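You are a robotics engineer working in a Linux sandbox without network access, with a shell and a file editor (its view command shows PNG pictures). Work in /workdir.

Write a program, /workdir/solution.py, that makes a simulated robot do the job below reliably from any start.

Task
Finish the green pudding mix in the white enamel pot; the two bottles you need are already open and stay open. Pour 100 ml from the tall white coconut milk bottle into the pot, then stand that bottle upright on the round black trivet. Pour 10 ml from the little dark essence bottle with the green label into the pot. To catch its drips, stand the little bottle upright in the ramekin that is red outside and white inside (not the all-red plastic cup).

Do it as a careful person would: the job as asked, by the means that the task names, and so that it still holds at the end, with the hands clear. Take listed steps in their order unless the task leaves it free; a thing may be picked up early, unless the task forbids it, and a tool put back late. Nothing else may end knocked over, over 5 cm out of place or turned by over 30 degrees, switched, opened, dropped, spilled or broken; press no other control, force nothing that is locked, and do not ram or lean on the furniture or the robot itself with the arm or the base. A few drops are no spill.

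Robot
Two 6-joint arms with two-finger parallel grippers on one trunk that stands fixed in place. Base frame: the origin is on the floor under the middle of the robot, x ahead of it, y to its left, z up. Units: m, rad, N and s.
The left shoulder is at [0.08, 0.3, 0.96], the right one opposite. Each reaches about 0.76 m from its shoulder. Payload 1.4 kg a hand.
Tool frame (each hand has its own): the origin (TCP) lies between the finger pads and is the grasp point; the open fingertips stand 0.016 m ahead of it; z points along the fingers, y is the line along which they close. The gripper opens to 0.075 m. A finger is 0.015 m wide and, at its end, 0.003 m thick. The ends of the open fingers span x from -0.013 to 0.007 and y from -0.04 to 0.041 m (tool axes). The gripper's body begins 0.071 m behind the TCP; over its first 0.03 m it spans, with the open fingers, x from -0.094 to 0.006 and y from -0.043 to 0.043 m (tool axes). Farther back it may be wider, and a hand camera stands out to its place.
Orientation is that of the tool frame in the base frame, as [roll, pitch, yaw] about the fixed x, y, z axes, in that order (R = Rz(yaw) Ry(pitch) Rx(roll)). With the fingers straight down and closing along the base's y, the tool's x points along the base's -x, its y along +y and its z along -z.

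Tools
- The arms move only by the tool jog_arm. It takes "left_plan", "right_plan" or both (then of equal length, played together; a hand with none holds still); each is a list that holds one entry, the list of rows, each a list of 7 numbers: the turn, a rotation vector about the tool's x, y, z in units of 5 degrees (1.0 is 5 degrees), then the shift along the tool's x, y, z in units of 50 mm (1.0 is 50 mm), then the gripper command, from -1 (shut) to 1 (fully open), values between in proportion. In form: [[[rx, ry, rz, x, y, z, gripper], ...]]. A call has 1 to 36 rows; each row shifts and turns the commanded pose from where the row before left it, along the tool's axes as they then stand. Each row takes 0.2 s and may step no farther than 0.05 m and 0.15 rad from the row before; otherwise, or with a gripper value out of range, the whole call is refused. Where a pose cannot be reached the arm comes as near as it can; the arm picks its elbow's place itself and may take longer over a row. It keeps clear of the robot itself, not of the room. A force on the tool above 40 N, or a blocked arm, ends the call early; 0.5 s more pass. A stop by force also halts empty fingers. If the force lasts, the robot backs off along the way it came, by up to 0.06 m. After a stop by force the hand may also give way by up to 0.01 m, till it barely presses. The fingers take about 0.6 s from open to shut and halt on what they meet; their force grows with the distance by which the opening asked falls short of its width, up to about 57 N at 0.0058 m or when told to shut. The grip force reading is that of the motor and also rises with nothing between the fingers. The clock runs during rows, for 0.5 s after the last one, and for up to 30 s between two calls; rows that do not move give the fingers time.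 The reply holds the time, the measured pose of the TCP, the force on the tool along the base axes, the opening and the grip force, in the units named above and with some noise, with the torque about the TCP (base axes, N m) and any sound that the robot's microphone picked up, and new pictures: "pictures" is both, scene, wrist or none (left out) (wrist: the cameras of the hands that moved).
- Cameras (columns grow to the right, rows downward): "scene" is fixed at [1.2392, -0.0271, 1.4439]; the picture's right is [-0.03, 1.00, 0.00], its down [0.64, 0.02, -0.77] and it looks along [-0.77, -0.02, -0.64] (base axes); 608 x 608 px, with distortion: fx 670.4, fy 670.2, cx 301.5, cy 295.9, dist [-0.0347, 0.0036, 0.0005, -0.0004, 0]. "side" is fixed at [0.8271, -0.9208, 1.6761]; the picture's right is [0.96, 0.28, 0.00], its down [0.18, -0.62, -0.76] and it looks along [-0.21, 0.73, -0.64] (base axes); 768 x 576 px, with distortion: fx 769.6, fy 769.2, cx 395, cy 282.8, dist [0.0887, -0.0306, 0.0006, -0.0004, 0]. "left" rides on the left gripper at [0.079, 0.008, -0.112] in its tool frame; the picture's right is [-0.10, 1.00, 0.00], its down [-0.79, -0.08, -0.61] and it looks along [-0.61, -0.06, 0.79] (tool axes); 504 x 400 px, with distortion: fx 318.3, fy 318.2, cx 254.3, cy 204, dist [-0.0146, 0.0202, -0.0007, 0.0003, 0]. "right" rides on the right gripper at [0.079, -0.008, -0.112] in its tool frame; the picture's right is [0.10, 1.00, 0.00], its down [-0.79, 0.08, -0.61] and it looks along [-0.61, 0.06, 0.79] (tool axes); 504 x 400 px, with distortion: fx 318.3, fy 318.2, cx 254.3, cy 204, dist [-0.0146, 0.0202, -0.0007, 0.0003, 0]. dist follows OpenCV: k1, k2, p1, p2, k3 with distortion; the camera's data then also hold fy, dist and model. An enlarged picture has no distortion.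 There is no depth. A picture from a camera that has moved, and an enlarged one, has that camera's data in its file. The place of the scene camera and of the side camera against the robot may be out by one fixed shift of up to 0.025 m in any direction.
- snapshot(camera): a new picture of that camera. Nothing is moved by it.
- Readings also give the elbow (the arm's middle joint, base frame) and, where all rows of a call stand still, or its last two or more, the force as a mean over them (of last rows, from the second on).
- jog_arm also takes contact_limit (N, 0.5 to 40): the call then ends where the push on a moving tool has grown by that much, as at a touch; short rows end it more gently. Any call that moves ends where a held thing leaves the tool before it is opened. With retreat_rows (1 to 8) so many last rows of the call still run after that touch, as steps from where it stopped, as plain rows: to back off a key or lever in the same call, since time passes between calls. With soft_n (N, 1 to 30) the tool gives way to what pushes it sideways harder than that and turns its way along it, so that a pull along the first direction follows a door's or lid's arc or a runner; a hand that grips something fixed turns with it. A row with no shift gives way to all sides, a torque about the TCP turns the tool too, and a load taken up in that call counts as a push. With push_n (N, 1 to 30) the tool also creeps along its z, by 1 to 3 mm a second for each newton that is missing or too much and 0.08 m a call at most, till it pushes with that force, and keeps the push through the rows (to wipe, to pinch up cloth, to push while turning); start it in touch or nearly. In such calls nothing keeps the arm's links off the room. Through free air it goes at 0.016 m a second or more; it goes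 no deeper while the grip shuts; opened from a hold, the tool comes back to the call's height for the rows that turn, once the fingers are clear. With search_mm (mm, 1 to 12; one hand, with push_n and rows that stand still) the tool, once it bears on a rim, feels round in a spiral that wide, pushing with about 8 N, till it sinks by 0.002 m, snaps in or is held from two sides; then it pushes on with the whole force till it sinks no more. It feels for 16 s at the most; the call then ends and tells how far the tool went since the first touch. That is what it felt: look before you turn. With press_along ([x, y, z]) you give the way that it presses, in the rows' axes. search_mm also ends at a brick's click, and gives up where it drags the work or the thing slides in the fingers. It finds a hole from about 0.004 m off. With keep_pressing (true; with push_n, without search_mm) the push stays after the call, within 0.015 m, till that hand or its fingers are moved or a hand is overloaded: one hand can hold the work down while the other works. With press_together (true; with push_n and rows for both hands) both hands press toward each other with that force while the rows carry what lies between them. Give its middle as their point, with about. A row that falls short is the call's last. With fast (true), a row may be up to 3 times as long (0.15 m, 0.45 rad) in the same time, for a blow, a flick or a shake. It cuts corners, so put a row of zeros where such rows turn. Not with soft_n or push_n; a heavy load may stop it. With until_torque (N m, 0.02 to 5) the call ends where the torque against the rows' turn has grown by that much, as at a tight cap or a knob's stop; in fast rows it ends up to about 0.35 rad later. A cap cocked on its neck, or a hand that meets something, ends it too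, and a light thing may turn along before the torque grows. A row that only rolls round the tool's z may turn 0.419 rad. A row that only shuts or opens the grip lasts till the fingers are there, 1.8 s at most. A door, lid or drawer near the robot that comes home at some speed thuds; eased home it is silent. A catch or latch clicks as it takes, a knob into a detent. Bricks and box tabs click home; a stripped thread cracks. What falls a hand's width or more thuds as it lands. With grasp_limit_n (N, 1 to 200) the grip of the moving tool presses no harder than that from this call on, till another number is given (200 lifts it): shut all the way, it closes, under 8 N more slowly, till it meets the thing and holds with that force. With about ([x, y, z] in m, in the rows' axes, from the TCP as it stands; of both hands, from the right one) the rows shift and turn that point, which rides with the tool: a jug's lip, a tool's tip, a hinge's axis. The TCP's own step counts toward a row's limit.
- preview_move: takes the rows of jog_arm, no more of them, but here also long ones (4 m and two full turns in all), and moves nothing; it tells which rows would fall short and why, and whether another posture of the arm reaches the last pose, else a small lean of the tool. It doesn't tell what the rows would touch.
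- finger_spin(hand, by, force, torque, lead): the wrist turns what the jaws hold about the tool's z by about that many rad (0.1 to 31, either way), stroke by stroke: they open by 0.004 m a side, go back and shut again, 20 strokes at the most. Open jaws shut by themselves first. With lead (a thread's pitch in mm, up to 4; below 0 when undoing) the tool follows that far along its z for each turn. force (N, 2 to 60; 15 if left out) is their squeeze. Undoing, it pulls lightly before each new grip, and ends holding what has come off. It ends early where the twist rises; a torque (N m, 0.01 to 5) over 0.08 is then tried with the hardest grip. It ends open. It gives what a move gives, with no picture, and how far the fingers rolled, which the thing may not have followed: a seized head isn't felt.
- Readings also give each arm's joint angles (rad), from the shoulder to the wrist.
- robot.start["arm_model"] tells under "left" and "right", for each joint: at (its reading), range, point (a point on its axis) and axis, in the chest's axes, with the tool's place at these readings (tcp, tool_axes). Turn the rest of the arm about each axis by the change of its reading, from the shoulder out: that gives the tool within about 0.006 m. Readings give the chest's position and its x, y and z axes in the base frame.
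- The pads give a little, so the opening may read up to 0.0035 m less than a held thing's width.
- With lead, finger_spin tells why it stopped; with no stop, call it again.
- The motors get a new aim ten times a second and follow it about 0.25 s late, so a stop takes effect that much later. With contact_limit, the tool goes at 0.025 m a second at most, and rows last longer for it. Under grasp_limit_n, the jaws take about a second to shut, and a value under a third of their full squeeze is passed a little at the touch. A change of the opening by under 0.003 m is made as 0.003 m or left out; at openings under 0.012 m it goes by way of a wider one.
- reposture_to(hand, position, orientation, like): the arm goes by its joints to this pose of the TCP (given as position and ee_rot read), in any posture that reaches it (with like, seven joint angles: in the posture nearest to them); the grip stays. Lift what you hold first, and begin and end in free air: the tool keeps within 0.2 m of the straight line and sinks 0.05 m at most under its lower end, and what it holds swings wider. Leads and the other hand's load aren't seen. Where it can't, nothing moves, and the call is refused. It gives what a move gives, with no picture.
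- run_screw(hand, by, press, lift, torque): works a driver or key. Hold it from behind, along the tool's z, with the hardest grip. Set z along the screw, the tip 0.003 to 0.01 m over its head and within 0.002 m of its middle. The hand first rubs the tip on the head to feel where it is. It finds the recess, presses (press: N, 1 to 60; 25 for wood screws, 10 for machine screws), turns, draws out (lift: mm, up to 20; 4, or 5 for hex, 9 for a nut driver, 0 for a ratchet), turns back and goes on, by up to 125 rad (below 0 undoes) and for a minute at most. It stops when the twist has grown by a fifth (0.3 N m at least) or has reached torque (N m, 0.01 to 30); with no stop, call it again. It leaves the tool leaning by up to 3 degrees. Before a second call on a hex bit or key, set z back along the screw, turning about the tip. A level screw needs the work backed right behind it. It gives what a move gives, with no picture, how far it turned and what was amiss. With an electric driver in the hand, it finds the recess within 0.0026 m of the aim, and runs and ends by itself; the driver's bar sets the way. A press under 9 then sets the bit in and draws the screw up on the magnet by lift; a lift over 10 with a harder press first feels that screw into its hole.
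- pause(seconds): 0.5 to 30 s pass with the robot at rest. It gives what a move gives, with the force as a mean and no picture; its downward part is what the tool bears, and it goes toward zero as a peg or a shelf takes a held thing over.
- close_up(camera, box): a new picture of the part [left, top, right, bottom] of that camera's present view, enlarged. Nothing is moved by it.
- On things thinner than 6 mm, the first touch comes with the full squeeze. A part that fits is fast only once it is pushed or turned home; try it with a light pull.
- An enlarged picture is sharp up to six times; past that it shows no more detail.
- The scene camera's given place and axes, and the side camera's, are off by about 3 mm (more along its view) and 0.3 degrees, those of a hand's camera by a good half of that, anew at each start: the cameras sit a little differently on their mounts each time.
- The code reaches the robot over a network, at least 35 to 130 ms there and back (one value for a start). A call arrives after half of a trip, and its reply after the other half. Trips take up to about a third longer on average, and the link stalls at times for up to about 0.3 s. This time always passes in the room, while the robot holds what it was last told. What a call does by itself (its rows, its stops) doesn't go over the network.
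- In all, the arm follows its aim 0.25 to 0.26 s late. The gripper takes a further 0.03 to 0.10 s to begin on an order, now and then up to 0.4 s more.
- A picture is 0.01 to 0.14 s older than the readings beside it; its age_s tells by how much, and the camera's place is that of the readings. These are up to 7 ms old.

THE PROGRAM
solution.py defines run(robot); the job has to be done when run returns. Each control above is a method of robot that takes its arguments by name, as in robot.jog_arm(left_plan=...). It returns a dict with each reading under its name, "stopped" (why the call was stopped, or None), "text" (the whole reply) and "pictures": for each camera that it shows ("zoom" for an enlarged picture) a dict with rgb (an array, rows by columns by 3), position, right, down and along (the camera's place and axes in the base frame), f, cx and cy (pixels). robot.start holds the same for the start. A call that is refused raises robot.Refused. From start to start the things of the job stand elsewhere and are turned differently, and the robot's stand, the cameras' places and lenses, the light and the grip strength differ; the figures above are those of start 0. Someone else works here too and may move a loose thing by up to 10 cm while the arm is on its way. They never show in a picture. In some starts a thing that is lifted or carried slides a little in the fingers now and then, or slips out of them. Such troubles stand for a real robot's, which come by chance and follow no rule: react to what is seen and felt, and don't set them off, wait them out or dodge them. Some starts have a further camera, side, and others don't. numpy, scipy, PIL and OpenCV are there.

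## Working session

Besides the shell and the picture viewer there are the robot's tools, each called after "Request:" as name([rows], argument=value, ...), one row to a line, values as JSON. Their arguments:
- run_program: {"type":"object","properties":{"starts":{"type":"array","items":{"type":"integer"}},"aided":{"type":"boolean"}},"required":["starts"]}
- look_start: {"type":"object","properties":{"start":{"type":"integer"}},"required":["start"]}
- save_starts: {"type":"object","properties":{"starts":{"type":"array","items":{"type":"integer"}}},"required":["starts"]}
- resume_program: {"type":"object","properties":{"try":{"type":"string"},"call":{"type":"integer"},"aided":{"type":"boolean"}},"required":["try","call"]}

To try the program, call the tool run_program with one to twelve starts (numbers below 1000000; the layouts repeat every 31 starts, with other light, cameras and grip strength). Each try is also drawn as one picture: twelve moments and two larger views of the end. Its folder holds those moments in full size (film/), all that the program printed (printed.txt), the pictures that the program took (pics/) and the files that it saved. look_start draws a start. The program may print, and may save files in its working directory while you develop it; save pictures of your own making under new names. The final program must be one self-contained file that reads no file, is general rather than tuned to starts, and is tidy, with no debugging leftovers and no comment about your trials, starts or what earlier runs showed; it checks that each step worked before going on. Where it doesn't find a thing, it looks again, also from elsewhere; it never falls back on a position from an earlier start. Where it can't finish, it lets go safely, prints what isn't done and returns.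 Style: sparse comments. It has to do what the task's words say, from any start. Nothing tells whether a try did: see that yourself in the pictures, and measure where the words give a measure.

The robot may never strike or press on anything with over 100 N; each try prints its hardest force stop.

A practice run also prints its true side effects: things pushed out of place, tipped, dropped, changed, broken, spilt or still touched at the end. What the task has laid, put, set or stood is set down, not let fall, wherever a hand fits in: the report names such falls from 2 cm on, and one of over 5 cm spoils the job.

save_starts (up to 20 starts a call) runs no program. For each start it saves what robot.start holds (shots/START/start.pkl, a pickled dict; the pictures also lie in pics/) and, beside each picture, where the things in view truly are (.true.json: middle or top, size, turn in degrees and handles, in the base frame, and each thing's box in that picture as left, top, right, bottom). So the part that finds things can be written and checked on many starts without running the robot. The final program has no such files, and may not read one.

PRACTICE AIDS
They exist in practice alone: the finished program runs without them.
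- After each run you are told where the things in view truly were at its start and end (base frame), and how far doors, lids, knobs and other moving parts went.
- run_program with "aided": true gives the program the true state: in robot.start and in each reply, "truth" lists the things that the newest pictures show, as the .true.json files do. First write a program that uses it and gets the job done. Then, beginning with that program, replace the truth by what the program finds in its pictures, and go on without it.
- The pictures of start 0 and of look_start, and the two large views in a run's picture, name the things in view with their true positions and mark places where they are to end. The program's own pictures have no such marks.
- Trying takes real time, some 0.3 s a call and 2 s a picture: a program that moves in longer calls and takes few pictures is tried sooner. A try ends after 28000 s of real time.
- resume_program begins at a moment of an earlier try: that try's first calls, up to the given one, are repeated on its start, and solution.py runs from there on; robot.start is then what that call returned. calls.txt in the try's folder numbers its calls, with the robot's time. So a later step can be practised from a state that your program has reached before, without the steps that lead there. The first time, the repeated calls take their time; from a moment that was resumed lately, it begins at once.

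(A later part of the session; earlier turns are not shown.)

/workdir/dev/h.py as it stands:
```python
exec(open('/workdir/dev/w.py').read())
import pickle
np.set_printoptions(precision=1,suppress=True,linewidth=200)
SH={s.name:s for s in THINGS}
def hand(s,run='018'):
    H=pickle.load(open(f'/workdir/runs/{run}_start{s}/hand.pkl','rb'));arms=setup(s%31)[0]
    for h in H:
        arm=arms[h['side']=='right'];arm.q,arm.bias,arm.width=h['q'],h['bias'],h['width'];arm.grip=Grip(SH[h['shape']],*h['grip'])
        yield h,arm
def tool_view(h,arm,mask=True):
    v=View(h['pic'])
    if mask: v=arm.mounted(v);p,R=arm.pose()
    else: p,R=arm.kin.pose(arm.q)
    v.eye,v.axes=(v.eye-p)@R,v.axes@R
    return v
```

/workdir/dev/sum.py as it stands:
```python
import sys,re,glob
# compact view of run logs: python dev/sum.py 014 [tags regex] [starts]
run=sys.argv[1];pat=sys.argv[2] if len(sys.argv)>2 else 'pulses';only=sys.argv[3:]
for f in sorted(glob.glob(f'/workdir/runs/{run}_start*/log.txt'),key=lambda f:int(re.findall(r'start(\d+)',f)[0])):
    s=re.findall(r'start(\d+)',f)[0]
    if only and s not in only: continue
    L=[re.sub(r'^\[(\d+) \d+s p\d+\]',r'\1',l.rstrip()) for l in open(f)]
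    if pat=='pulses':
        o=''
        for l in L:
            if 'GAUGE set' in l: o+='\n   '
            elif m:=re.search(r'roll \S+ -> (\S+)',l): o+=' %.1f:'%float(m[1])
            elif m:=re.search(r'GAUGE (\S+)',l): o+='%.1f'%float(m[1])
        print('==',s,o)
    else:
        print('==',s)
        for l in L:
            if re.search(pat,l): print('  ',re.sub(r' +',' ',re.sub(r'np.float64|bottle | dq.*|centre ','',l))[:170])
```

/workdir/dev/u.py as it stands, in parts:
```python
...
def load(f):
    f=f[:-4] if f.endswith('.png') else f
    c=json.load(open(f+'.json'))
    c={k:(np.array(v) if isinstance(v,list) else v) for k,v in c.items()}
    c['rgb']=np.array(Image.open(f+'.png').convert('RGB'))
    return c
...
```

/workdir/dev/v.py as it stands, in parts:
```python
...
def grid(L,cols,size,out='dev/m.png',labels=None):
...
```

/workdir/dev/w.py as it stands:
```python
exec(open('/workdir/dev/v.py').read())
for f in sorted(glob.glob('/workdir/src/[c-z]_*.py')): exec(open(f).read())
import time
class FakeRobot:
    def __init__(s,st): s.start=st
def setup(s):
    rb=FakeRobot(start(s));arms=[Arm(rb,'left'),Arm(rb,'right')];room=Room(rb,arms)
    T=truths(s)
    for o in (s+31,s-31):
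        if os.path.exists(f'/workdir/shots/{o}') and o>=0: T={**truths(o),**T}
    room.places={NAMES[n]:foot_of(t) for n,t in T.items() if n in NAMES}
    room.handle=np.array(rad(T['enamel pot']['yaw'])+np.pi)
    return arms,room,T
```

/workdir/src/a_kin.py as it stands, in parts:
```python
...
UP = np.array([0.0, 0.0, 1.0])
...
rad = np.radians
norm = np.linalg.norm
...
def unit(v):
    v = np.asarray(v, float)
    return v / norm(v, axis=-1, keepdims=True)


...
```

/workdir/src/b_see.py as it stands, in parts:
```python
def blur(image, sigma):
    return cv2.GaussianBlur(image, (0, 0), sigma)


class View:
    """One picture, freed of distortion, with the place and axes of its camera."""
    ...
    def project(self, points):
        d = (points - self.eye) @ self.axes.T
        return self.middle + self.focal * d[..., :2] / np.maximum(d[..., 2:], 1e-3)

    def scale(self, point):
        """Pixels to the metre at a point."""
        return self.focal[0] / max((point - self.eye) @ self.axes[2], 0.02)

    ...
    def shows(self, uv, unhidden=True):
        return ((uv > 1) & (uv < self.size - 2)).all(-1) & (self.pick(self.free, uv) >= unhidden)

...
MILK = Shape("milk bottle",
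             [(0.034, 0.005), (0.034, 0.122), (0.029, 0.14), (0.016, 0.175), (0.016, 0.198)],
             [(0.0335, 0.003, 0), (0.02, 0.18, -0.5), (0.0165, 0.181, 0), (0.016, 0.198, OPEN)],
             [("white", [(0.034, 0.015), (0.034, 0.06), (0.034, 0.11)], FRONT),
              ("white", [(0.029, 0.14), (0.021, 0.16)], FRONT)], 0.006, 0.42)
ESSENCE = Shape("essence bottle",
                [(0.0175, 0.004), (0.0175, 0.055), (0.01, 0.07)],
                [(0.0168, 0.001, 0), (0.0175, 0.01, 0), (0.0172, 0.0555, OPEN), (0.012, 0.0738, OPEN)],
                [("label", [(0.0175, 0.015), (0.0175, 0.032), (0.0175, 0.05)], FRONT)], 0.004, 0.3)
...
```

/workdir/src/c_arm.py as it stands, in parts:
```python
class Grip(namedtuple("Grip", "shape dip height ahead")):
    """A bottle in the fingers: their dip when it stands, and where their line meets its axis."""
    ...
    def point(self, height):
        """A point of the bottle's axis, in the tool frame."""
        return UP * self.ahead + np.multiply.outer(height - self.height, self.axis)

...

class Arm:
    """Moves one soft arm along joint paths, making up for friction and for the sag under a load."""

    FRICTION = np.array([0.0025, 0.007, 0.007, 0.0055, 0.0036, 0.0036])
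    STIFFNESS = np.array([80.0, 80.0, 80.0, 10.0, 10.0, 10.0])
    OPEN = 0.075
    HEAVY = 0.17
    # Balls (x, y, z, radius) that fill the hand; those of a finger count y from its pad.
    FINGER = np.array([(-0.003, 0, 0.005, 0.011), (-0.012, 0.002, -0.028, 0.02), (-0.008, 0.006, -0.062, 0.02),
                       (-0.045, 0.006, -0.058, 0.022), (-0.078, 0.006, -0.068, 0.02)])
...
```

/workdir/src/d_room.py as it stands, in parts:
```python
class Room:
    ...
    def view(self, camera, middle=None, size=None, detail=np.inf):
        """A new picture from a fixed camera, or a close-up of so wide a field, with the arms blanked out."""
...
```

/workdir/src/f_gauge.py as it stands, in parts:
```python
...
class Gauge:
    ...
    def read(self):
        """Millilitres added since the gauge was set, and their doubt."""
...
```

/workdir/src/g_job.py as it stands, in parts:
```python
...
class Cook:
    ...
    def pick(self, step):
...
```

```bash
cd /workdir && cat > dev/t3.py <<'EOF'
exec(open('/workdir/dev/h.py').read())
class Label:
    def __init__(s,v,g):
        s.g=g;r=g.shape.radius;top=g.shape.outline[1,1]
        s.sig=r*v.scale(g.point(g.height))/45
        a,z=(m.ravel() for m in np.meshgrid(rad(np.arange(-54,55,2)),np.arange(0.3*r,top+0.002,r/28)))
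        s.spots=np.c_[r*np.cos(a),r*np.sin(a),z]
        s.x=np.array([*g[1:],0,0])
        uv=v.project(s.points(s.x));ref=s.sample(s.feat(v),uv)*v.shows(uv)
        k=np.argsort(-np.abs(ref))[:1200];s.spots,s.ref=s.spots[k],ref[k]
    def points(s,x,n=slice(None)):
        dip,h,ah,side,spin=np.moveaxis(x,-1,0)[...,None]
        f,y,z=s.spots[n].T
        f,y=f-spin*y,y+spin*f+side
        return np.stack([f*np.sin(dip)-(z-h)*np.cos(dip),y+0*dip,ah-f*np.cos(dip)-(z-h)*np.sin(dip)],-1)
    def feat(s,v):
        l=v.log[...,1];return np.tanh((blur(l,s.sig)-blur(l,3*s.sig))/0.06)
    def sample(s,f,uv): return ndimage.map_coordinates(f,[uv[...,1],uv[...,0]],order=1,mode='nearest')
    def fit(s,v):
        f=s.feat(v)
        G=s.x+np.stack(np.meshgrid(rad(np.arange(-10,31,5)),np.arange(-.02,.03,s.g.shape.radius/20),np.arange(-.012,.0161,.004),[0],[0]),-1).reshape(-1,5)
        n=slice(None,None,3)
        uv=v.project(s.points(G,n));c=(v.pick(f,uv)*v.shows(uv))@s.ref[n]
        def res(x):
            uv=v.project(s.points(x));return np.r_[(s.sample(f,uv)*v.shows(uv)-s.ref)/0.5,(x-s.x)/[.15,.01,.005,.0005,.01]]
        R=[optimize.least_squares(res,G[i],loss='soft_l1',x_scale=[.02,.001,.001,.001,.02],max_nfev=20) for i in np.argsort(-c)[:3]]
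        x=min(R,key=lambda r:r.cost).x
        uv=v.project(s.points(x));a=s.sample(f,uv)*v.shows(uv)
        return x,a@s.ref/norm(a)/norm(s.ref)
U=np.array([57.3,1000,1000,1000,57.3])
for s in map(int,sys.argv[2:]):
    ph=None;last=None
    for h,arm in hand(s):
        g=arm.grip
        if g.shape is not (MILK if sys.argv[1]=='m' else ESSENCE): continue
        v=tool_view(h,arm)
        if h['tag']=='grasp': ph=Label(v,g)
        if h['tag']=='lifted': ph=ph2
        t=time.time();a,c=ph.fit(v);t=time.time()-t
        d=(a-np.r_[g[1:],0,0])*U
        if h['tag']!='grasp' and (h['tag']!='pulse' or np.abs(d-last).max()>1): print(s,'%-6s'%h['tag'],np.array(g[1:])*U[:3],'diff',d,'%.2f'%c,'true tilt %d'%h['truth']['tilt'] if h['tag'] in('hover','lifted') else '','t%.1f'%t)
        last=d
        if h['tag'] in('multi','grasp'): ph2=Label(v,g)
EOF
python dev/t3.py e 0 1 10 12 13 14 15 23; python dev/t3.py m 0 1 10 12 13 14 15 23
```

```text
0 multi  [43.2 43.  14.9] diff [ 1.2  1.2 -1.  -0.8  0.3] 0.91  t0.2
0 multi  [54.7 45.1  6.1] diff [ 1.   2.8 -0.9 -0.4  0.2] 0.82  t0.2
0 multi  [32.  29.1 14.2] diff [-0.5 -0.   0.5 -0.4 -1.1] 0.95  t0.2
0 lifted [32.  29.1 14.2] diff [-4.5 18.4  1.1  0.2 -0.6] 0.94 true tilt 5 t0.2
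0 rest   [32.  29.1 14.2] diff [-3.9 18.2  1.4  0.2 -0.5] 0.89  t0.2
0 hover  [32.  29.1 14.2] diff [-6.6 22.9  1.3  0.3  0.3] 0.93 true tilt 6 t0.2
1 multi  [46.2 51.2 10.7] diff [ 0.1 -0.7 -0.3 -0.9  3.6] 0.89  t0.2
1 multi  [34.  47.   7.4] diff [ 1.5 -1.  -0.6 -0.3 -0.6] 0.98  t0.2
1 lifted [34.  47.   7.4] diff [ 1.  -1.   0.6  0.1  0.3] 0.94 true tilt 1 t0.2
1 rest   [34.  47.   7.4] diff [-1.4  2.1  4.1 -0.1  1.6] 0.84  t0.2
1 pulse  [34.  47.   7.4] diff [-5.5  2.1  5.3  0.4 -0.5] 0.84  t0.2
1 pulse  [34.  47.   7.4] diff [-1.9  2.   4.2 -0.   1.4] 0.83  t0.2
1 pulse  [34.  47.   7.4] diff [ 2.9  5.2  3.6 -1.1  3.1] 0.84  t0.2
1 pulse  [34.  47.   7.4] diff [ 2.1  5.1  4.4 -1.   2.9] 0.83  t0.2
1 pulse  [34.  47.   7.4] diff [ 2.9  5.6  3.1 -1.1  3.2] 0.83  t0.2
1 hover  [34.  47.   7.4] diff [ 1.8  5.3  3.5 -1.   2.5] 0.88 true tilt 3 t0.2
10 multi  [46.2 48.5 10.6] diff [-0.3 -0.2  3.4  0.5  1.8] 0.90  t0.2
10 multi  [58.5 50.8  2.6] diff [0.2 1.5 4.9 0.3 2.2] 0.88  t0.2
10 multi  [34.4 42.2 10.2] diff [ 0.8  0.  -0.4  0.3  1.3] 0.98  t0.2
10 lifted [34.4 42.2 10.2] diff [ 0.3  0.1 -0.2  0.3 -0.2] 1.00 true tilt 0 t0.2
10 rest   [34.4 42.2 10.2] diff [ 0.5 -1.  -0.3  0.8 -0.1] 0.95  t0.2
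10 pulse  [34.4 42.2 10.2] diff [ 2.   0.   0.2  0.6 -0. ] 0.97  t0.3
10 pulse  [34.4 42.2 10.2] diff [ 1.8 -0.7  0.6  0.5  0. ] 0.96  t0.2
10 pulse  [34.4 42.2 10.2] diff [ 3.4  0.1 -0.7  0.6 -0.1] 0.96  t0.2
10 hover  [34.4 42.2 10.2] diff [ 1.2  0.3  1.1  0.2 -0.2] 0.99 true tilt 2 t0.2
12 multi  [41.9 50.6 10.7] diff [ 4.4  1.  -1.2 -0.9  3.6] 0.86  t0.2
12 multi  [54.  48.1  4.1] diff [ 6.2 -0.7  6.4 -1.   3. ] 0.73  t0.2
12 multi  [30.2 44.2  8.8] diff [ 0.  -0.9 -0.3  0.4  0.3] 0.96  t0.2
12 lifted [30.2 44.2  8.8] diff [-0.7 -0.   0.4 -0.1  0.6] 0.98 true tilt 1 t0.2
12 rest   [30.2 44.2  8.8] diff [ 0.1 -0.7  0.8  0.2 -0.6] 0.93  t0.2
12 hover  [30.2 44.2  8.8] diff [ 0.2  0.   0.1 -0.1  0.9] 0.97 true tilt 2 t0.2
13 multi  [41.7 50.9 10.4] diff [ 0.4 -0.7 -5.3  0.7 -2.4] 0.85  t0.2
13 multi  [53.7 49.2  4.3] diff [-0.5 -1.7 -7.8  0.6 -1.9] 0.90  t0.2
13 multi  [30.3 43.7  9.9] diff [-1.1  0.1  0.1 -0.1 -0.6] 0.95  t0.2
13 lifted [30.3 43.7  9.9] diff [ 0.5 -0.  -0.5  0.4 -0.6] 0.95 true tilt 1 t0.2
13 rest   [30.3 43.7  9.9] diff [ 2.3 -0.6 -0.7  0.4 -0.3] 0.91  t0.2
13 pulse  [30.3 43.7  9.9] diff [ 1.5 -0.3 -0.7  0.5 -0.4] 0.90  t0.2
13 pulse  [30.3 43.7  9.9] diff [ 3.1 -0.1 -1.7  0.5 -0.4] 0.91  t0.2
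13 pulse  [30.3 43.7  9.9] diff [ 1.5 -0.3 -0.5  0.7 -0.8] 0.91  t0.2
13 hover  [30.3 43.7  9.9] diff [ 1.5 -0.2 -0.4 -0.1  0. ] 0.95 true tilt 0 t0.2
14 multi  [45.8 51.4  9.1] diff [ 1.2 -0.1  3.2 -0.1  0.2] 0.90  t0.2
14 multi  [58.1 49.   4.5] diff [ 1.8 -0.1  6.4  0.1  0.9] 0.85  t0.2
14 multi  [33.5 46.7  8. ] diff [ 0.2 -1.2 -0.2  0.3  0.4] 0.98  t0.2
14 lifted [33.5 46.7  8. ] diff [ 0.2  0.3 -0.   0.2 -0.1] 1.00 true tilt 0 t0.2
14 rest   [33.5 46.7  8. ] diff [-0.2  0.1  0.  -0.2 -0.5] 0.97  t0.2
14 hover  [33.5 46.7  8. ] diff [ 0.   0.1 -0.1  0.2 -0.1] 0.97 true tilt 1 t0.2
15 multi  [46.  49.6 10.9] diff [-1.1 -0.7  1.9 -1.4  3.2] 0.75  t0.2
15 multi  [58.1 50.3  3.6] diff [-2.4 -1.   2.6 -1.7  4.7] 0.78  t0.2
15 multi  [34.4 41.9 10. ] diff [-1.4  0.8 -0.3 -0.2 -0.3] 0.98  t0.2
15 lifted [34.4 41.9 10. ] diff [-0.1  0.4  0.1 -0.2  0.3] 0.99 true tilt 0 t0.2
15 rest   [34.4 41.9 10. ] diff [-1.5 -1.   0.6  0.2  0.5] 0.94  t0.2
15 pulse  [34.4 41.9 10. ] diff [ 0.2 -0.6  0.   0.2  0.1] 0.95  t0.2
15 pulse  [34.4 41.9 10. ] diff [-0.9 -1.   0.7  0.2  0.2] 0.95  t0.2
15 pulse  [34.4 41.9 10. ] diff [ 0.2 -1.2  0.2  0.1  0.3] 0.96  t0.2
15 hover  [34.4 41.9 10. ] diff [ 0.1 -0.3  0.8 -0.3  0.9] 0.98 true tilt 1 t0.2
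23 multi  [46.1 48.  13.2] diff [0.3 0.7 2.  0.5 0.1] 0.91  t0.2
23 multi  [57.9 50.8  4.9] diff [ 1.3  4.2  0.5  0.7 -0.4] 0.86  t0.2
23 multi  [34.1 44.3 10.5] diff [-0.5  0.2 -0.   0.1 -0.4] 0.94  t0.2
23 lifted [33.8 46.5  7.6] diff [ 0.1  0.2  0.1 -0.1 -0. ] 0.98 true tilt 0 t0.2
23 rest   [33.8 46.5  7.6] diff [ 0.8 -0.6 -0.4  0.   1.3] 0.93  t0.2
23 hover  [33.8 46.5  7.6] diff [ 3.7  7.3 -6.1  0.1 -2.9] 0.86 true tilt 3 t0.2
0 multi  [ 22.6 113.5   6.3] diff [ 1.6 -2.3 -0.5 -0.9  0.2] 0.90  t0.1
0 multi  [ 33.8 117.1  -0.9] diff [ 0.5 -0.6  1.2 -0.2  0.4] 0.84  t0.1
0 multi  [ 10.2 109.7   3.6] diff [ 0.2 -1.5  0.4 -0.3  0.3] 0.98  t0.1
0 lifted [ 10.2 109.7   3.6] diff [-0.4  0.4 -0.4 -0.2 -0.7] 0.97 true tilt 1 t0.1
0 rest   [ 10.2 109.7   3.6] diff [ 1.1  1.9 -0.2  0.  -3.6] 0.91  t0.1
0 pulse  [ 10.2 109.7   3.6] diff [ 4.   2.1  0.6  0.3 -5. ] 0.88  t0.1
0 pulse  [ 10.2 109.7   3.6] diff [ 5.9  0.6  1.1 -2.8  4.3] 0.65  t0.1
0 pulse  [ 10.2 109.7   3.6] diff [ 4.6  1.6  0.5 -1.  -2.3] 0.83  t0.1
0 pulse  [ 10.2 109.7   3.6] diff [ 4.3  1.5  0.5  0.7 -5.1] 0.89  t0.1
0 pulse  [ 10.2 109.7   3.6] diff [11.6  0.3 -0.1 -2.3  3.2] 0.64  t0.1
0 hover  [ 10.2 109.7   3.6] diff [21.8 -6.9  1.8 -0.7  0.5] 0.46 true tilt 7 t0.1
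1 multi  [ 26.4 118.9   4. ] diff [-0.6 -1.6  3.2 -0.2  0.9] 0.89  t0.1
1 multi  [ 15.6 102.3   3.3] diff [ 0.6 -2.1  1.9 -1.1  1.4] 0.90  t0.1
1 lifted [ 15.6 102.3   3.3] diff [-0.4  0.3  0.   0.2 -0. ] 0.97 true tilt 2 t0.1
1 rest   [ 15.6 102.3   3.3] diff [-2.8  5.1  2.9  1.9  3.8] 0.91  t0.2
1 pulse  [ 15.6 102.3   3.3] diff [-0.   5.2  5.7  1.5  4.1] 0.89  t0.1
1 hover  [ 15.6 102.3   3.3] diff [-2.7  4.5  7.8  1.1  4.5] 0.92 true tilt 3 t0.2
10 multi  [  9.6 110.5   4.7] diff [-0.6  0.2  0.8 -0.3  0.1] 0.98  t0.1
10 lifted [  9.6 110.5   4.7] diff [-0.1 -0.5  0.   0.3  0. ] 0.99 true tilt 2 t0.1
10 rest   [  9.6 110.5   4.7] diff [-0.3 -0.1  0.3  0.5 -0.1] 0.97  t0.1
10 pulse  [  9.6 110.5   4.7] diff [-0.  -0.1  0.7  0.3  2.9] 0.97  t0.2
10 hover  [  9.6 110.5   4.7] diff [ 10.5 -14.8  15.3   2.2  -3.6] 0.44 true tilt 1 t0.1
12 multi  [ 32.1 118.2   6.2] diff [ 0.  -0.5  3.  -0.1  0.2] 0.91  t0.1
12 multi  [21.3 99.7  4.6] diff [ 0.1 -0.7  0.  -0.1  0.2] 0.93  t0.1
12 lifted [21.3 99.7  4.6] diff [ 0.3 -0.1 -0.3  0.2 -0.3] 0.98 true tilt 2 t0.1
12 rest   [21.3 99.7  4.6] diff [-0.4  0.9 -1.3  1.2 -2.5] 0.91  t0.1
12 hover  [21.3 99.7  4.6] diff [-0.   0.3 -0.5  0.2 -2.1] 0.95 true tilt 0 t0.1
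13 multi  [  4.5 114.    3.4] diff [ 0.   0.4 -0.1  0.6 -0.3] 0.98  t0.1
13 lifted [  4.5 114.    3.4] diff [-0.4  0.3 -0.2 -0.2 -0.6] 0.97 true tilt 1 t0.1
13 rest   [  4.5 114.    3.4] diff [-1.   1.1  0.2  0.4 -0.8] 0.84  t0.1
13 hover  [  4.5 114.    3.4] diff [-0.4  0.2 -0.4 -0.2 -0.4] 0.94 true tilt 1 t0.1
14 multi  [ 26.9 118.3   5.9] diff [ 1.7 -2.5  3.  -0.9  0.6] 0.79  t0.1
14 multi  [ 14.8 112.7   3.8] diff [-0.1 -1.1 -0.3  0.5 -0. ] 0.93  t0.1
14 lifted [ 14.8 112.7   3.8] diff [ 0.4 -0.1 -0.8 -0.9 -0.8] 0.96 true tilt 0 t0.1
14 rest   [ 14.8 112.7   3.8] diff [-0.8  1.4 -0.7  1.1 -1.7] 0.89  t0.1
14 hover  [ 14.8 112.7   3.8] diff [ 0.3  0.6 -1.   0.5 -0.6] 0.96 true tilt 1 t0.1
15 multi  [29.2 97.5 12.8] diff [-0.1 -2.6  0.6  0.   0.1] 0.94  t0.1
15 multi  [ 13.5 125.9   0.3] diff [ 1.5  0.5 -5.9 -0.3 -0.1] 0.85  t0.1
15 lifted [ 13.5 125.9   0.3] diff [ 0.  -0.2 -0.1 -0.  -0. ] 0.99 true tilt 2 t0.1
15 rest   [ 13.5 125.9   0.3] diff [ 0.1 -0.4  0.1 -0.2  0.1] 0.95  t0.1
15 hover  [ 13.5 125.9   0.3] diff [-0.1 -0.3 -0.2 -0.   0. ] 0.98 true tilt 1 t0.1
23 multi  [ 27.4 115.7   6.3] diff [-0.6 -0.4 -2.5  0.1 -0.6] 0.91  t0.1
23 multi  [ 15.6 105.3   4.4] diff [-0.3 -0.4  0.3 -0.  -0.2] 0.98  t0.1
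23 lifted [ 15.6 105.3   4.4] diff [-0.2 -0.4 -0.   0.3 -0.4] 0.99 true tilt 1 t0.1
23 rest   [ 15.6 105.3   4.4] diff [-0.   0.6 -0.   0.5 -0.4] 0.93  t0.1
23 hover  [ 15.6 105.3   4.4] diff [-0.4  0.3  0.1  0.1  0. ] 0.96 true tilt 0 t0.1
```

```bash
cd /workdir
python - <<'EOF'
p='/workdir/src/c_arm.py';s=open(p).read()
s=s.replace('''class Arm:
''','''class Label:
    """Follows the print on a held bottle in the hand's pictures, which tells how it has slid and turned in the fingers."""

    def __init__(self, view, grip):
        self.first = grip
        radius, top = grip.shape.outline[1]
        self.sigma = radius * view.scale(grip.point(grip.height)) / 45
        around, z = map(np.ravel, np.meshgrid(rad(np.arange(-54, 55, 2)), np.arange(0.3 * radius, top + 0.002, radius / 28)))
        self.spots, self.x = np.array([radius + 0 * z, around, z]), np.array([*grip[1:], 0, 0])
        pattern = self.sample(view, self.contrast(view), self.x)
        boldest = np.argsort(-np.abs(pattern))[:1200]
        self.spots, self.pattern = self.spots[:, boldest], pattern[boldest]

    def contrast(self, view):
        return np.tanh((blur(view.log[..., 1], self.sigma) - blur(view.log[..., 1], 3 * self.sigma)) / 0.06)

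    def sample(self, view, image, x, every=1):
        """The image at the label's spots, for x = dip, height, ahead, offset along the jaws and spin."""
        dip, height, ahead, offset, spin = np.moveaxis(x, -1, 0)[..., None]
        radius, around, z = self.spots[:, ::every]
        out, up = radius * np.cos(around + spin), z - height
        uv = view.project(np.stack([out * np.sin(dip) - up * np.cos(dip), offset + radius * np.sin(around + spin),
                                    ahead - out * np.cos(dip) - up * np.sin(dip)], -1))
        return ndimage.map_coordinates(image, [uv[..., 1], uv[..., 0]], order=1) * view.shows(uv)

    def track(self, view):
        """The grip as it is now, or None if the print is not found."""
        image = self.contrast(view)

        def misfit(x):
            return np.r_[2 * (self.sample(view, image, x) - self.pattern), (x - self.x) / [0.15, 0.01, 0.005, 0.0005, 0.02]]

        def fit(x):
            return optimize.least_squares(misfit, x, loss="soft_l1", x_scale=[0.02, 0.001, 0.001, 0.001, 0.02], max_nfev=20).x

        def match(x):
            return unit(self.sample(view, image, x) + 1e-9) @ unit(self.pattern)

        x = fit(self.x)
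        if match(x) < 0.85:
            lines = rad(np.arange(-12, 25, 6)), np.arange(-0.012, 0.028, self.first.shape.radius / 18), np.arange(-0.012, 0.013, 0.006)
            guesses = self.x + np.stack(np.meshgrid(*lines, 0, rad(np.arange(-12, 13, 3))), -1).reshape(-1, 5)
            merits = self.sample(view, image, guesses, 5) @ self.pattern[::5]
            x = max([x, *map(fit, guesses[np.argsort(-merits)[:6]])], key=match)
        if match(x) > 0.65:
            self.x = x
            return Grip(self.first.shape, *x[:3])


class Arm:
''')
open(p,'w').write(s)
EOF
cat > dev/t3.py <<'EOF'
exec(open('/workdir/dev/h.py').read())
U=np.array([57.3,1000,1000,1000,57.3])
for s in map(int,sys.argv[2:]):
    ph=None;last=None;cs=[]
    for h,arm in hand(s):
        g=arm.grip
        if g.shape is not (MILK if sys.argv[1]=='m' else ESSENCE): continue
        v=tool_view(h,arm)
        if h['tag'] in('multi','grasp'): ph=Label(v,g);last=0;continue
        t=time.time();r=ph.track(v);t=time.time()-t
        c=unit(ph.sample(v,ph.contrast(v),ph.x))@unit(ph.pattern);cs.append(c)
        d=(ph.x-np.r_[g[1:],0,0])*U
        if h['tag']=='hover' or np.abs(d-last).max()>2 or not r: print(s,'%-6s'%h['tag'],np.array(g[1:])*U[:3],'diff',d,'%.2f'%c,bool(r),'true tilt %d'%h['truth']['tilt'] if h['tag'] in('hover','lifted') else '','t%.1f'%t)
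        last=d
    print('   min match %.2f'%min(cs))
EOF
python dev/t3.py e 0 1 10 12 13 14 15 23; python dev/t3.py m 0 1 10 12 13 14 15 23
```

```text
0 lifted [32.  29.1 14.2] diff [-4.  18.5  0.6  0.4 -1.2] 0.94 True true tilt 5 t0.8
0 hover  [32.  29.1 14.2] diff [-6.5 22.9  1.2  0.4 -0. ] 0.93 True true tilt 6 t0.5
   min match 0.87
1 rest   [34.  47.   7.4] diff [-1.1  2.1  3.9 -0.2  1.9] 0.84 True  t0.5
1 pulse  [34.  47.   7.4] diff [-6.1  2.4  5.7  0.6 -1. ] 0.84 True  t0.5
1 pulse  [34.  47.   7.4] diff [-7.5  2.8  5.2  2.  -6.3] 0.85 True  t0.5
1 pulse  [34.  47.   7.4] diff [ 3.2  5.3  3.4 -1.1  3.1] 0.84 True  t0.5
1 pulse  [34.  47.   7.4] diff [ 3.1  5.6  2.8 -1.1  3.8] 0.83 True  t0.6
1 hover  [34.  47.   7.4] diff [ 1.8  5.3  3.4 -1.1  2.8] 0.88 True true tilt 3 t0.0
   min match 0.83
10 hover  [34.4 42.2 10.2] diff [ 2.4  0.4  0.4  0.2 -0.5] 0.99 True true tilt 2 t0.0
   min match 0.95
12 hover  [30.2 44.2  8.8] diff [ 0.1  0.   0.1 -0.2  1.2] 0.97 True true tilt 2 t0.0
   min match 0.93
13 rest   [30.3 43.7  9.9] diff [ 2.6 -0.5 -1.   0.6 -0.9] 0.91 True  t0.0
13 hover  [30.3 43.7  9.9] diff [ 1.2 -0.1 -0.4  0.1 -0.8] 0.95 True true tilt 0 t0.0
   min match 0.89
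14 hover  [33.5 46.7  8. ] diff [ 0.4  0.1 -0.4  0.2 -0.4] 0.97 True true tilt 1 t0.0
   min match 0.97
15 hover  [34.4 41.9 10. ] diff [ 0.1 -0.3  0.8 -0.4  1.2] 0.98 True true tilt 1 t0.0
   min match 0.94
23 hover  [33.8 46.5  7.6] diff [ 2.9  7.5 -6.2  0.2 -3. ] 0.86 True true tilt 3 t0.7
   min match 0.86
0 rest   [ 10.2 109.7   3.6] diff [ 1.1  2.  -0.4  0.  -3.6] 0.91 True  t0.0
0 pulse  [ 10.2 109.7   3.6] diff [ 4.   2.2  0.2  0.3 -5.1] 0.88 True  t0.0
0 pulse  [ 10.2 109.7   3.6] diff [ 8.   1.9  0.3  0.6 -5.2] 0.88 True  t0.0
0 hover  [ 10.2 109.7   3.6] diff [ 8.9  1.3 -0.1  0.3 -4.8] 0.86 True true tilt 7 t0.0
   min match 0.86
1 rest   [ 15.6 102.3   3.3] diff [-2.9  5.2  2.8  1.9  3.9] 0.91 True  t0.4
1 pulse  [ 15.6 102.3   3.3] diff [-0.   5.2  5.6  1.5  4.1] 0.89 True  t0.0
1 hover  [ 15.6 102.3   3.3] diff [-2.8  4.6  7.6  1.1  4.6] 0.92 True true tilt 3 t0.0
   min match 0.89
10 pulse  [  9.6 110.5   4.7] diff [-0.1 -0.   0.7  0.3  3. ] 0.97 True  t0.0
10 hover  [  9.6 110.5   4.7] diff [-0.5 -0.2  2.1 -0.7  8.1] 0.94 True true tilt 1 t0.0
   min match 0.94
12 rest   [21.3 99.7  4.6] diff [-0.4  0.9 -1.4  1.2 -2.5] 0.91 True  t0.0
12 hover  [21.3 99.7  4.6] diff [-0.1  0.3 -0.5  0.2 -2.2] 0.95 True true tilt 0 t0.0
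   min match 0.91
13 hover  [  4.5 114.    3.4] diff [-0.4  0.2 -0.4 -0.2 -0.4] 0.94 True true tilt 1 t0.0
   min match 0.83
14 hover  [ 14.8 112.7   3.8] diff [ 0.4  0.5 -0.9  0.5 -0.5] 0.96 True true tilt 1 t0.0
   min match 0.89
15 hover  [ 13.5 125.9   0.3] diff [-0.1 -0.3 -0.2 -0.   0. ] 0.98 True true tilt 1 t0.0
   min match 0.94
23 hover  [ 15.6 105.3   4.4] diff [-0.6  0.4  0.   0.3 -0.2] 0.96 True true tilt 0 t0.0
   min match 0.93
```

```bash
cd /workdir && cat > dev/t4.py <<'EOF'
exec(open('/workdir/dev/h.py').read())
L=[]
hs=[(tool_view(h,arm),arm.grip,h['tag']) for h,arm in hand(1) if arm.grip.shape is ESSENCE]
i0=max(i for i,h in enumerate(hs) if h[2]=='multi');ph=Label(*hs[i0][:2])
for i in (i0,i0+2,i0+4,i0+9,-1):
    v,g,t=hs[i]
    a=(255*(v.rgb[40:270,190:330]/255)**.7).astype(np.uint8);b=np.dstack([(127+127*ph.contrast(v)[40:270,190:330]).astype(np.uint8)]*3)
    L.append(cv2.resize(np.vstack([a,b]),None,fx=2,fy=2,interpolation=cv2.INTER_CUBIC))
Image.fromarray(np.hstack(L)).save('dev/m.png')
EOF
python dev/t4.py
```

```text
(no output)
```

View /workdir/dev/m.png

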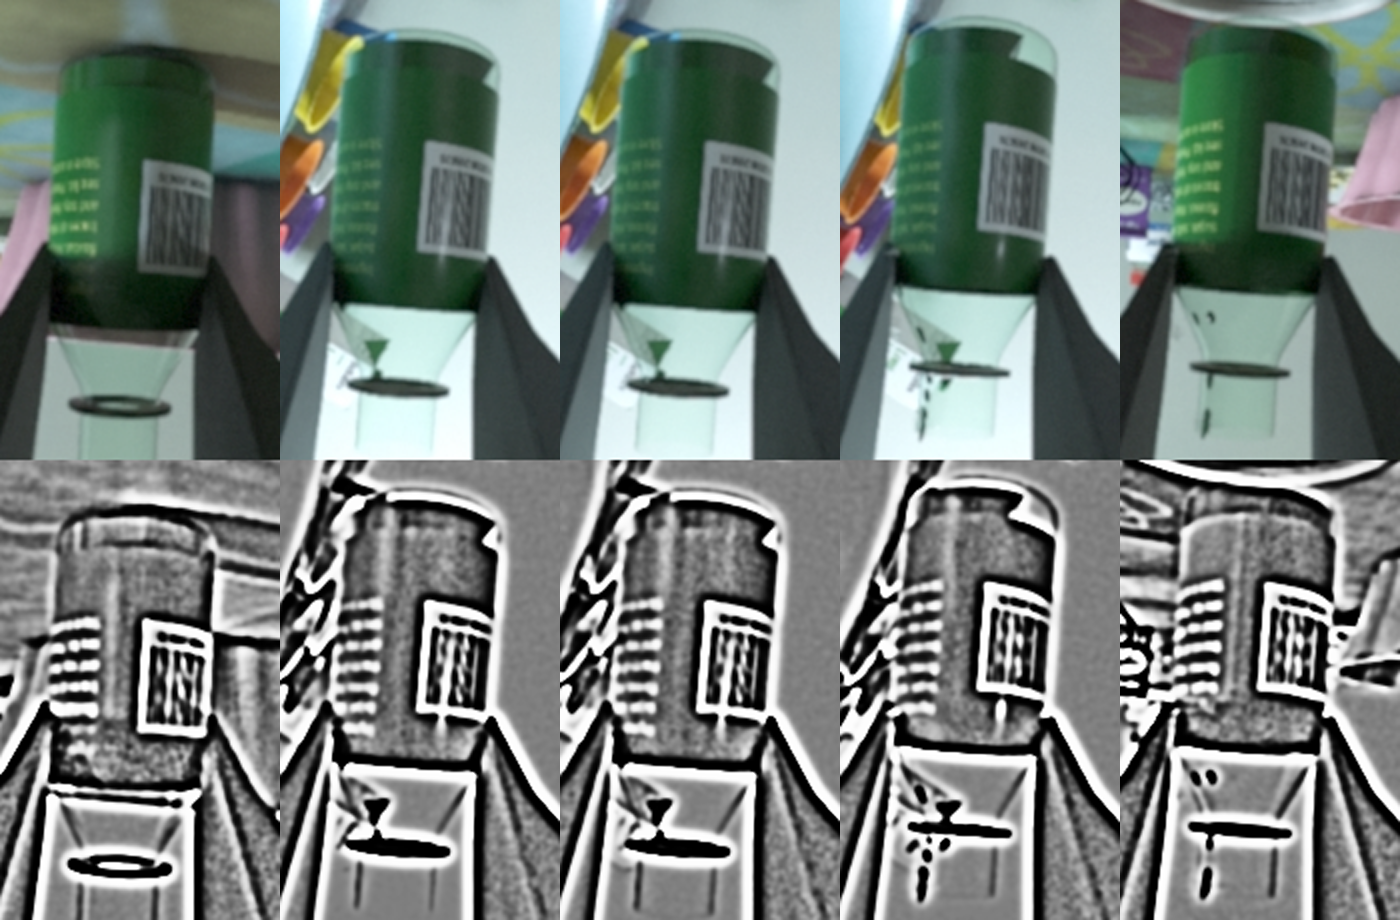

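```bash
cd /workdir && python - <<'EOF'
p='/workdir/src/c_arm.py';s=open(p).read()
old=s[s.index("        around, z = map(np.ravel"):s.index("        pattern = self.sample(view, self.contrast(view), self.x)")]
new='''        around, z = map(np.ravel, np.meshgrid(rad(np.arange(-46, 47, 2)), np.arange(0.011, top - 0.002, radius / 28)))
        ring = rad(np.arange(0, 360, 2))
        collar = np.broadcast_arrays(grip.shape.r[-1] - 0.0018, ring, grip.shape.z[-1])
        self.spots, self.x = np.hstack([[radius + 0 * z, around, z], collar]), np.array([*grip[1:], 0, 0])
'''
s=s.replace(old,new).replace("[:1200]","[:1000]")
open(p,'w').write(s)
EOF
python dev/t3.py e 0 1 10 12 13 14 15 23; python dev/t3.py m 0 1 10 12 13 14 15 23 | grep 'hover\|min\|False'
```

```text
0 lifted [32.  29.1 14.2] diff [-3.6 18.7 -0.1  0.1 -0.5] 0.92 True true tilt 5 t0.6
0 pulse  [32.  29.1 14.2] diff [-2.2 17.4  3.3 -2.   9.7] 0.85 True  t0.4
0 hover  [32.  29.1 14.2] diff [-6.  23.2  0.2 -0.3  2.3] 0.90 True true tilt 6 t0.5
   min match 0.84
1 rest   [34.  47.   7.4] diff [ 0.7  3.1  0.9 -0.4  2.1] 0.87 True  t0.4
1 pulse  [34.  47.   7.4] diff [ 2.5  5.2  4.1 -0.9  2.7] 0.88 True  t0.5
1 hover  [34.  47.   7.4] diff [ 2.7  4.9  4.1 -1.   2.6] 0.89 True true tilt 3 t0.0
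   min match 0.87
10 hover  [34.4 42.2 10.2] diff [ 2.1  0.5  0.2  0.2 -0.3] 0.99 True true tilt 2 t0.0
   min match 0.98
12 hover  [30.2 44.2  8.8] diff [ 0.6  0.1 -0.3  0.9 -3. ] 0.96 True true tilt 2 t0.0
   min match 0.93
13 hover  [30.3 43.7  9.9] diff [ 0.2 -0.7  1.4 -0.8  2. ] 0.96 True true tilt 0 t0.0
   min match 0.95
14 hover  [33.5 46.7  8. ] diff [ 0.8  0.1 -0.5  0.2 -0.3] 0.98 True true tilt 1 t0.0
   min match 0.95
15 hover  [34.4 41.9 10. ] diff [ 0.2 -0.8  1.7  0.3 -0.9] 0.99 True true tilt 1 t0.0
   min match 0.98
23 hover  [33.8 46.5  7.6] diff [ 2.5  6.  -2.1 -0.1 -2.1] 0.95 True true tilt 3 t0.6
   min match 0.95
0 hover  [ 10.2 109.7   3.6] diff [ 7.7  1.5  0.9  0.6 -5.2] 0.92 True true tilt 7 t0.0
   min match 0.92
1 hover  [ 15.6 102.3   3.3] diff [-3.3  4.8  7.7  1.1  4.5] 0.94 True true tilt 3 t0.0
   min match 0.92
10 hover  [  9.6 110.5   4.7] diff [-0.4 -0.3  2.2 -0.6  7.8] 0.95 True true tilt 1 t0.0
   min match 0.95
12 hover  [21.3 99.7  4.6] diff [ 0.2  0.  -0.1 -0.3 -1.3] 0.95 True true tilt 0 t0.0
   min match 0.92
13 hover  [  4.5 114.    3.4] diff [ 0.3 -0.4  0.  -0.3 -0.1] 0.97 True true tilt 1 t0.0
   min match 0.87
14 hover  [ 14.8 112.7   3.8] diff [ 0.3  0.5 -0.5  0.4 -0.3] 0.97 True true tilt 1 t0.0
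   min match 0.95
15 hover  [ 13.5 125.9   0.3] diff [-0.6 -0.1  0.2 -0.4  0.8] 0.97 True true tilt 1 t0.0
   min match 0.93
23 hover  [ 15.6 105.3   4.4] diff [-0.8  0.5  0.1  0.2 -0. ] 0.99 True true tilt 0 t0.0
   min match 0.95
```

```bash
cd /workdir && cat > dev/t5.py <<'EOF'
exec(open('/workdir/dev/h.py').read())
U=np.array([57.3,1000,1000])
for sh in (ESSENCE,MILK):
  for s in (0,1,10,12,13,14,15,23):
    o=''
    for h,arm in hand(s):
        g=arm.grip
        if g.shape is not sh: continue
        v=tool_view(h,arm)
        if h['tag']=='grasp': v0,g0=v,g
        if h['tag']=='multi' and abs(g.dip-g0.dip)>.1:
            r=Label(v0,g0).track(v);o+=' | %.0f: %s'%(np.degrees(g.dip-g0.dip),r and (np.array(r[1:])-g[1:])*U)
    print(s,o)
L=[];lab=[]
for s in (0,1,10,12,13,14,15,23):
    ram=None
    for l in open(f'runs/018_start{s}/log.txt'):
        if 'find ramekin True' in l: ram=np.array(l.split('True [')[1].split(']')[0].split(),float)
    for cam in ('scene','side'):
        fs=sorted(glob.glob(f'runs/018_start{s}/pics/*_{cam}.png'))
        if not fs: continue
        v=View(load(fs[-1]));u,w=v.project(ram+UP*.04).astype(int)
        L.append(v.rgb[w-50:w+50,u-50:u+50].astype(np.uint8));lab.append(f'{s} {cam}')
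grid(L,6,250,labels=lab)
EOF
python dev/t5.py; python dev/sum.py 018 'essence' | grep -B3 -A0 '^==' | cut -c1-170 | tail -32
```

```text
0  | 12: [ 0.8  0.9 -0.3] | 24: [ 0.7  2.5 -0.2]
1  | 12: [ 0.6 -0.7 -0.3]
10  | 12: [-2.1  0.   3.3] | 24: [-1.3 -1.  10. ]
12  | 12: [ 6.8  0.4 -0.5] | 24: [ 1.8 -3.4 12.7]
13  | 12: [-0.9 -1.4 -3.1] | 24: [-4.  -4.4 -1.2]
14  | 12: [1.  0.1 2.4] | 24: [1.  0.2 5.2]
15  | 12: [-3.6  0.6 -0.4] | 24: [  1.1   5.  -10.1]
23  | 12: [  6.8   6.2 -11.8] | 24: [-6.7 -4.7 21.1]
0  | 12: [ 1.2 -2.3  0.2] | 24: [ 1.3 -0.6  0.6]
1  | 12: [ 0.4 -1.8  2.5]
10 
12  | 12: [ 0.1 -0.7  3.3]
13 
14  | 12: [-0.5 -2.2  4.8]
15  | 15: [-0.  -2.7  0.8]
23  | 12: [-0.1 -0.6 -2.6]
   293 find essence True [0.473 0.011 0.771] err [ 1.1 10.9 3. ]
== 1
--
   261 held hover essence err(tool) [ 1.9 -3.4 6.6] tilt 3 0.2 w 0.0328
   277 cand essence [('0.74', 0.373, 0.153), ('0.21', 0.315, -0.005), ('0.13', 0.337, 0.183)]
   277 find essence True [0.371 0.148 0.771] err [-4.5 -5.4 3. ]
== 10
--
   266 held hover essence err(tool) [ 3.8 5.6 -0.1] tilt 2 0.6 w 0.0333
   282 cand essence [('0.76', 0.555, 0.03), ('0.19', 0.68, -0.048), ('0.16', 0.616, 0.017)]
   282 find essence True [0.553 0.03 0.771] err [-1.3 -6.7 3. ]
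== 12
--
   280 held hover essence err(tool) [ 8.2 -6.6 -9. ] tilt 2 0.6 w 0.0338
   297 cand essence [('0.81', 0.317, 0.068), ('0.81', 0.317, 0.068), ('0.51', 0.318, 0.064)]
   297 find essence True [0.32 0.069 0.771] err [ 1.2 12.8 3. ]
== 13
--
   250 held hover essence err(tool) [-20.8 -7.1 -9.2] tilt 0 0.1 w 0.0331
   266 cand essence [('0.65', 0.41, -0.025), ('0.18', 0.414, 0.012), ('0.13', 0.374, -0.007)]
   266 find essence True [ 0.412 -0.027 0.771] err [4.3 7.6 3. ]
== 14
--
   257 held hover essence err(tool) [ 5. -7.4 1.1] tilt 1 0.9 w 0.0338
   274 cand essence [('0.71', 0.443, -0.032), ('0.71', 0.443, -0.032), ('0.18', 0.45, -0.063)]
   274 find essence True [ 0.447 -0.037 0.771] err [-3.5 7. 3. ]
== 15
--
   263 held hover essence err(tool) [ -9.2 -6.4 -14.2] tilt 1 0.2 w 0.0331
   279 cand essence [('0.72', 0.336, 0.058), ('0.22', 0.304, 0.087), ('0.21', 0.286, 0.157)]
   279 find essence True [0.339 0.053 0.771] err [ 8.4 -2. 3. ]
== 23
```

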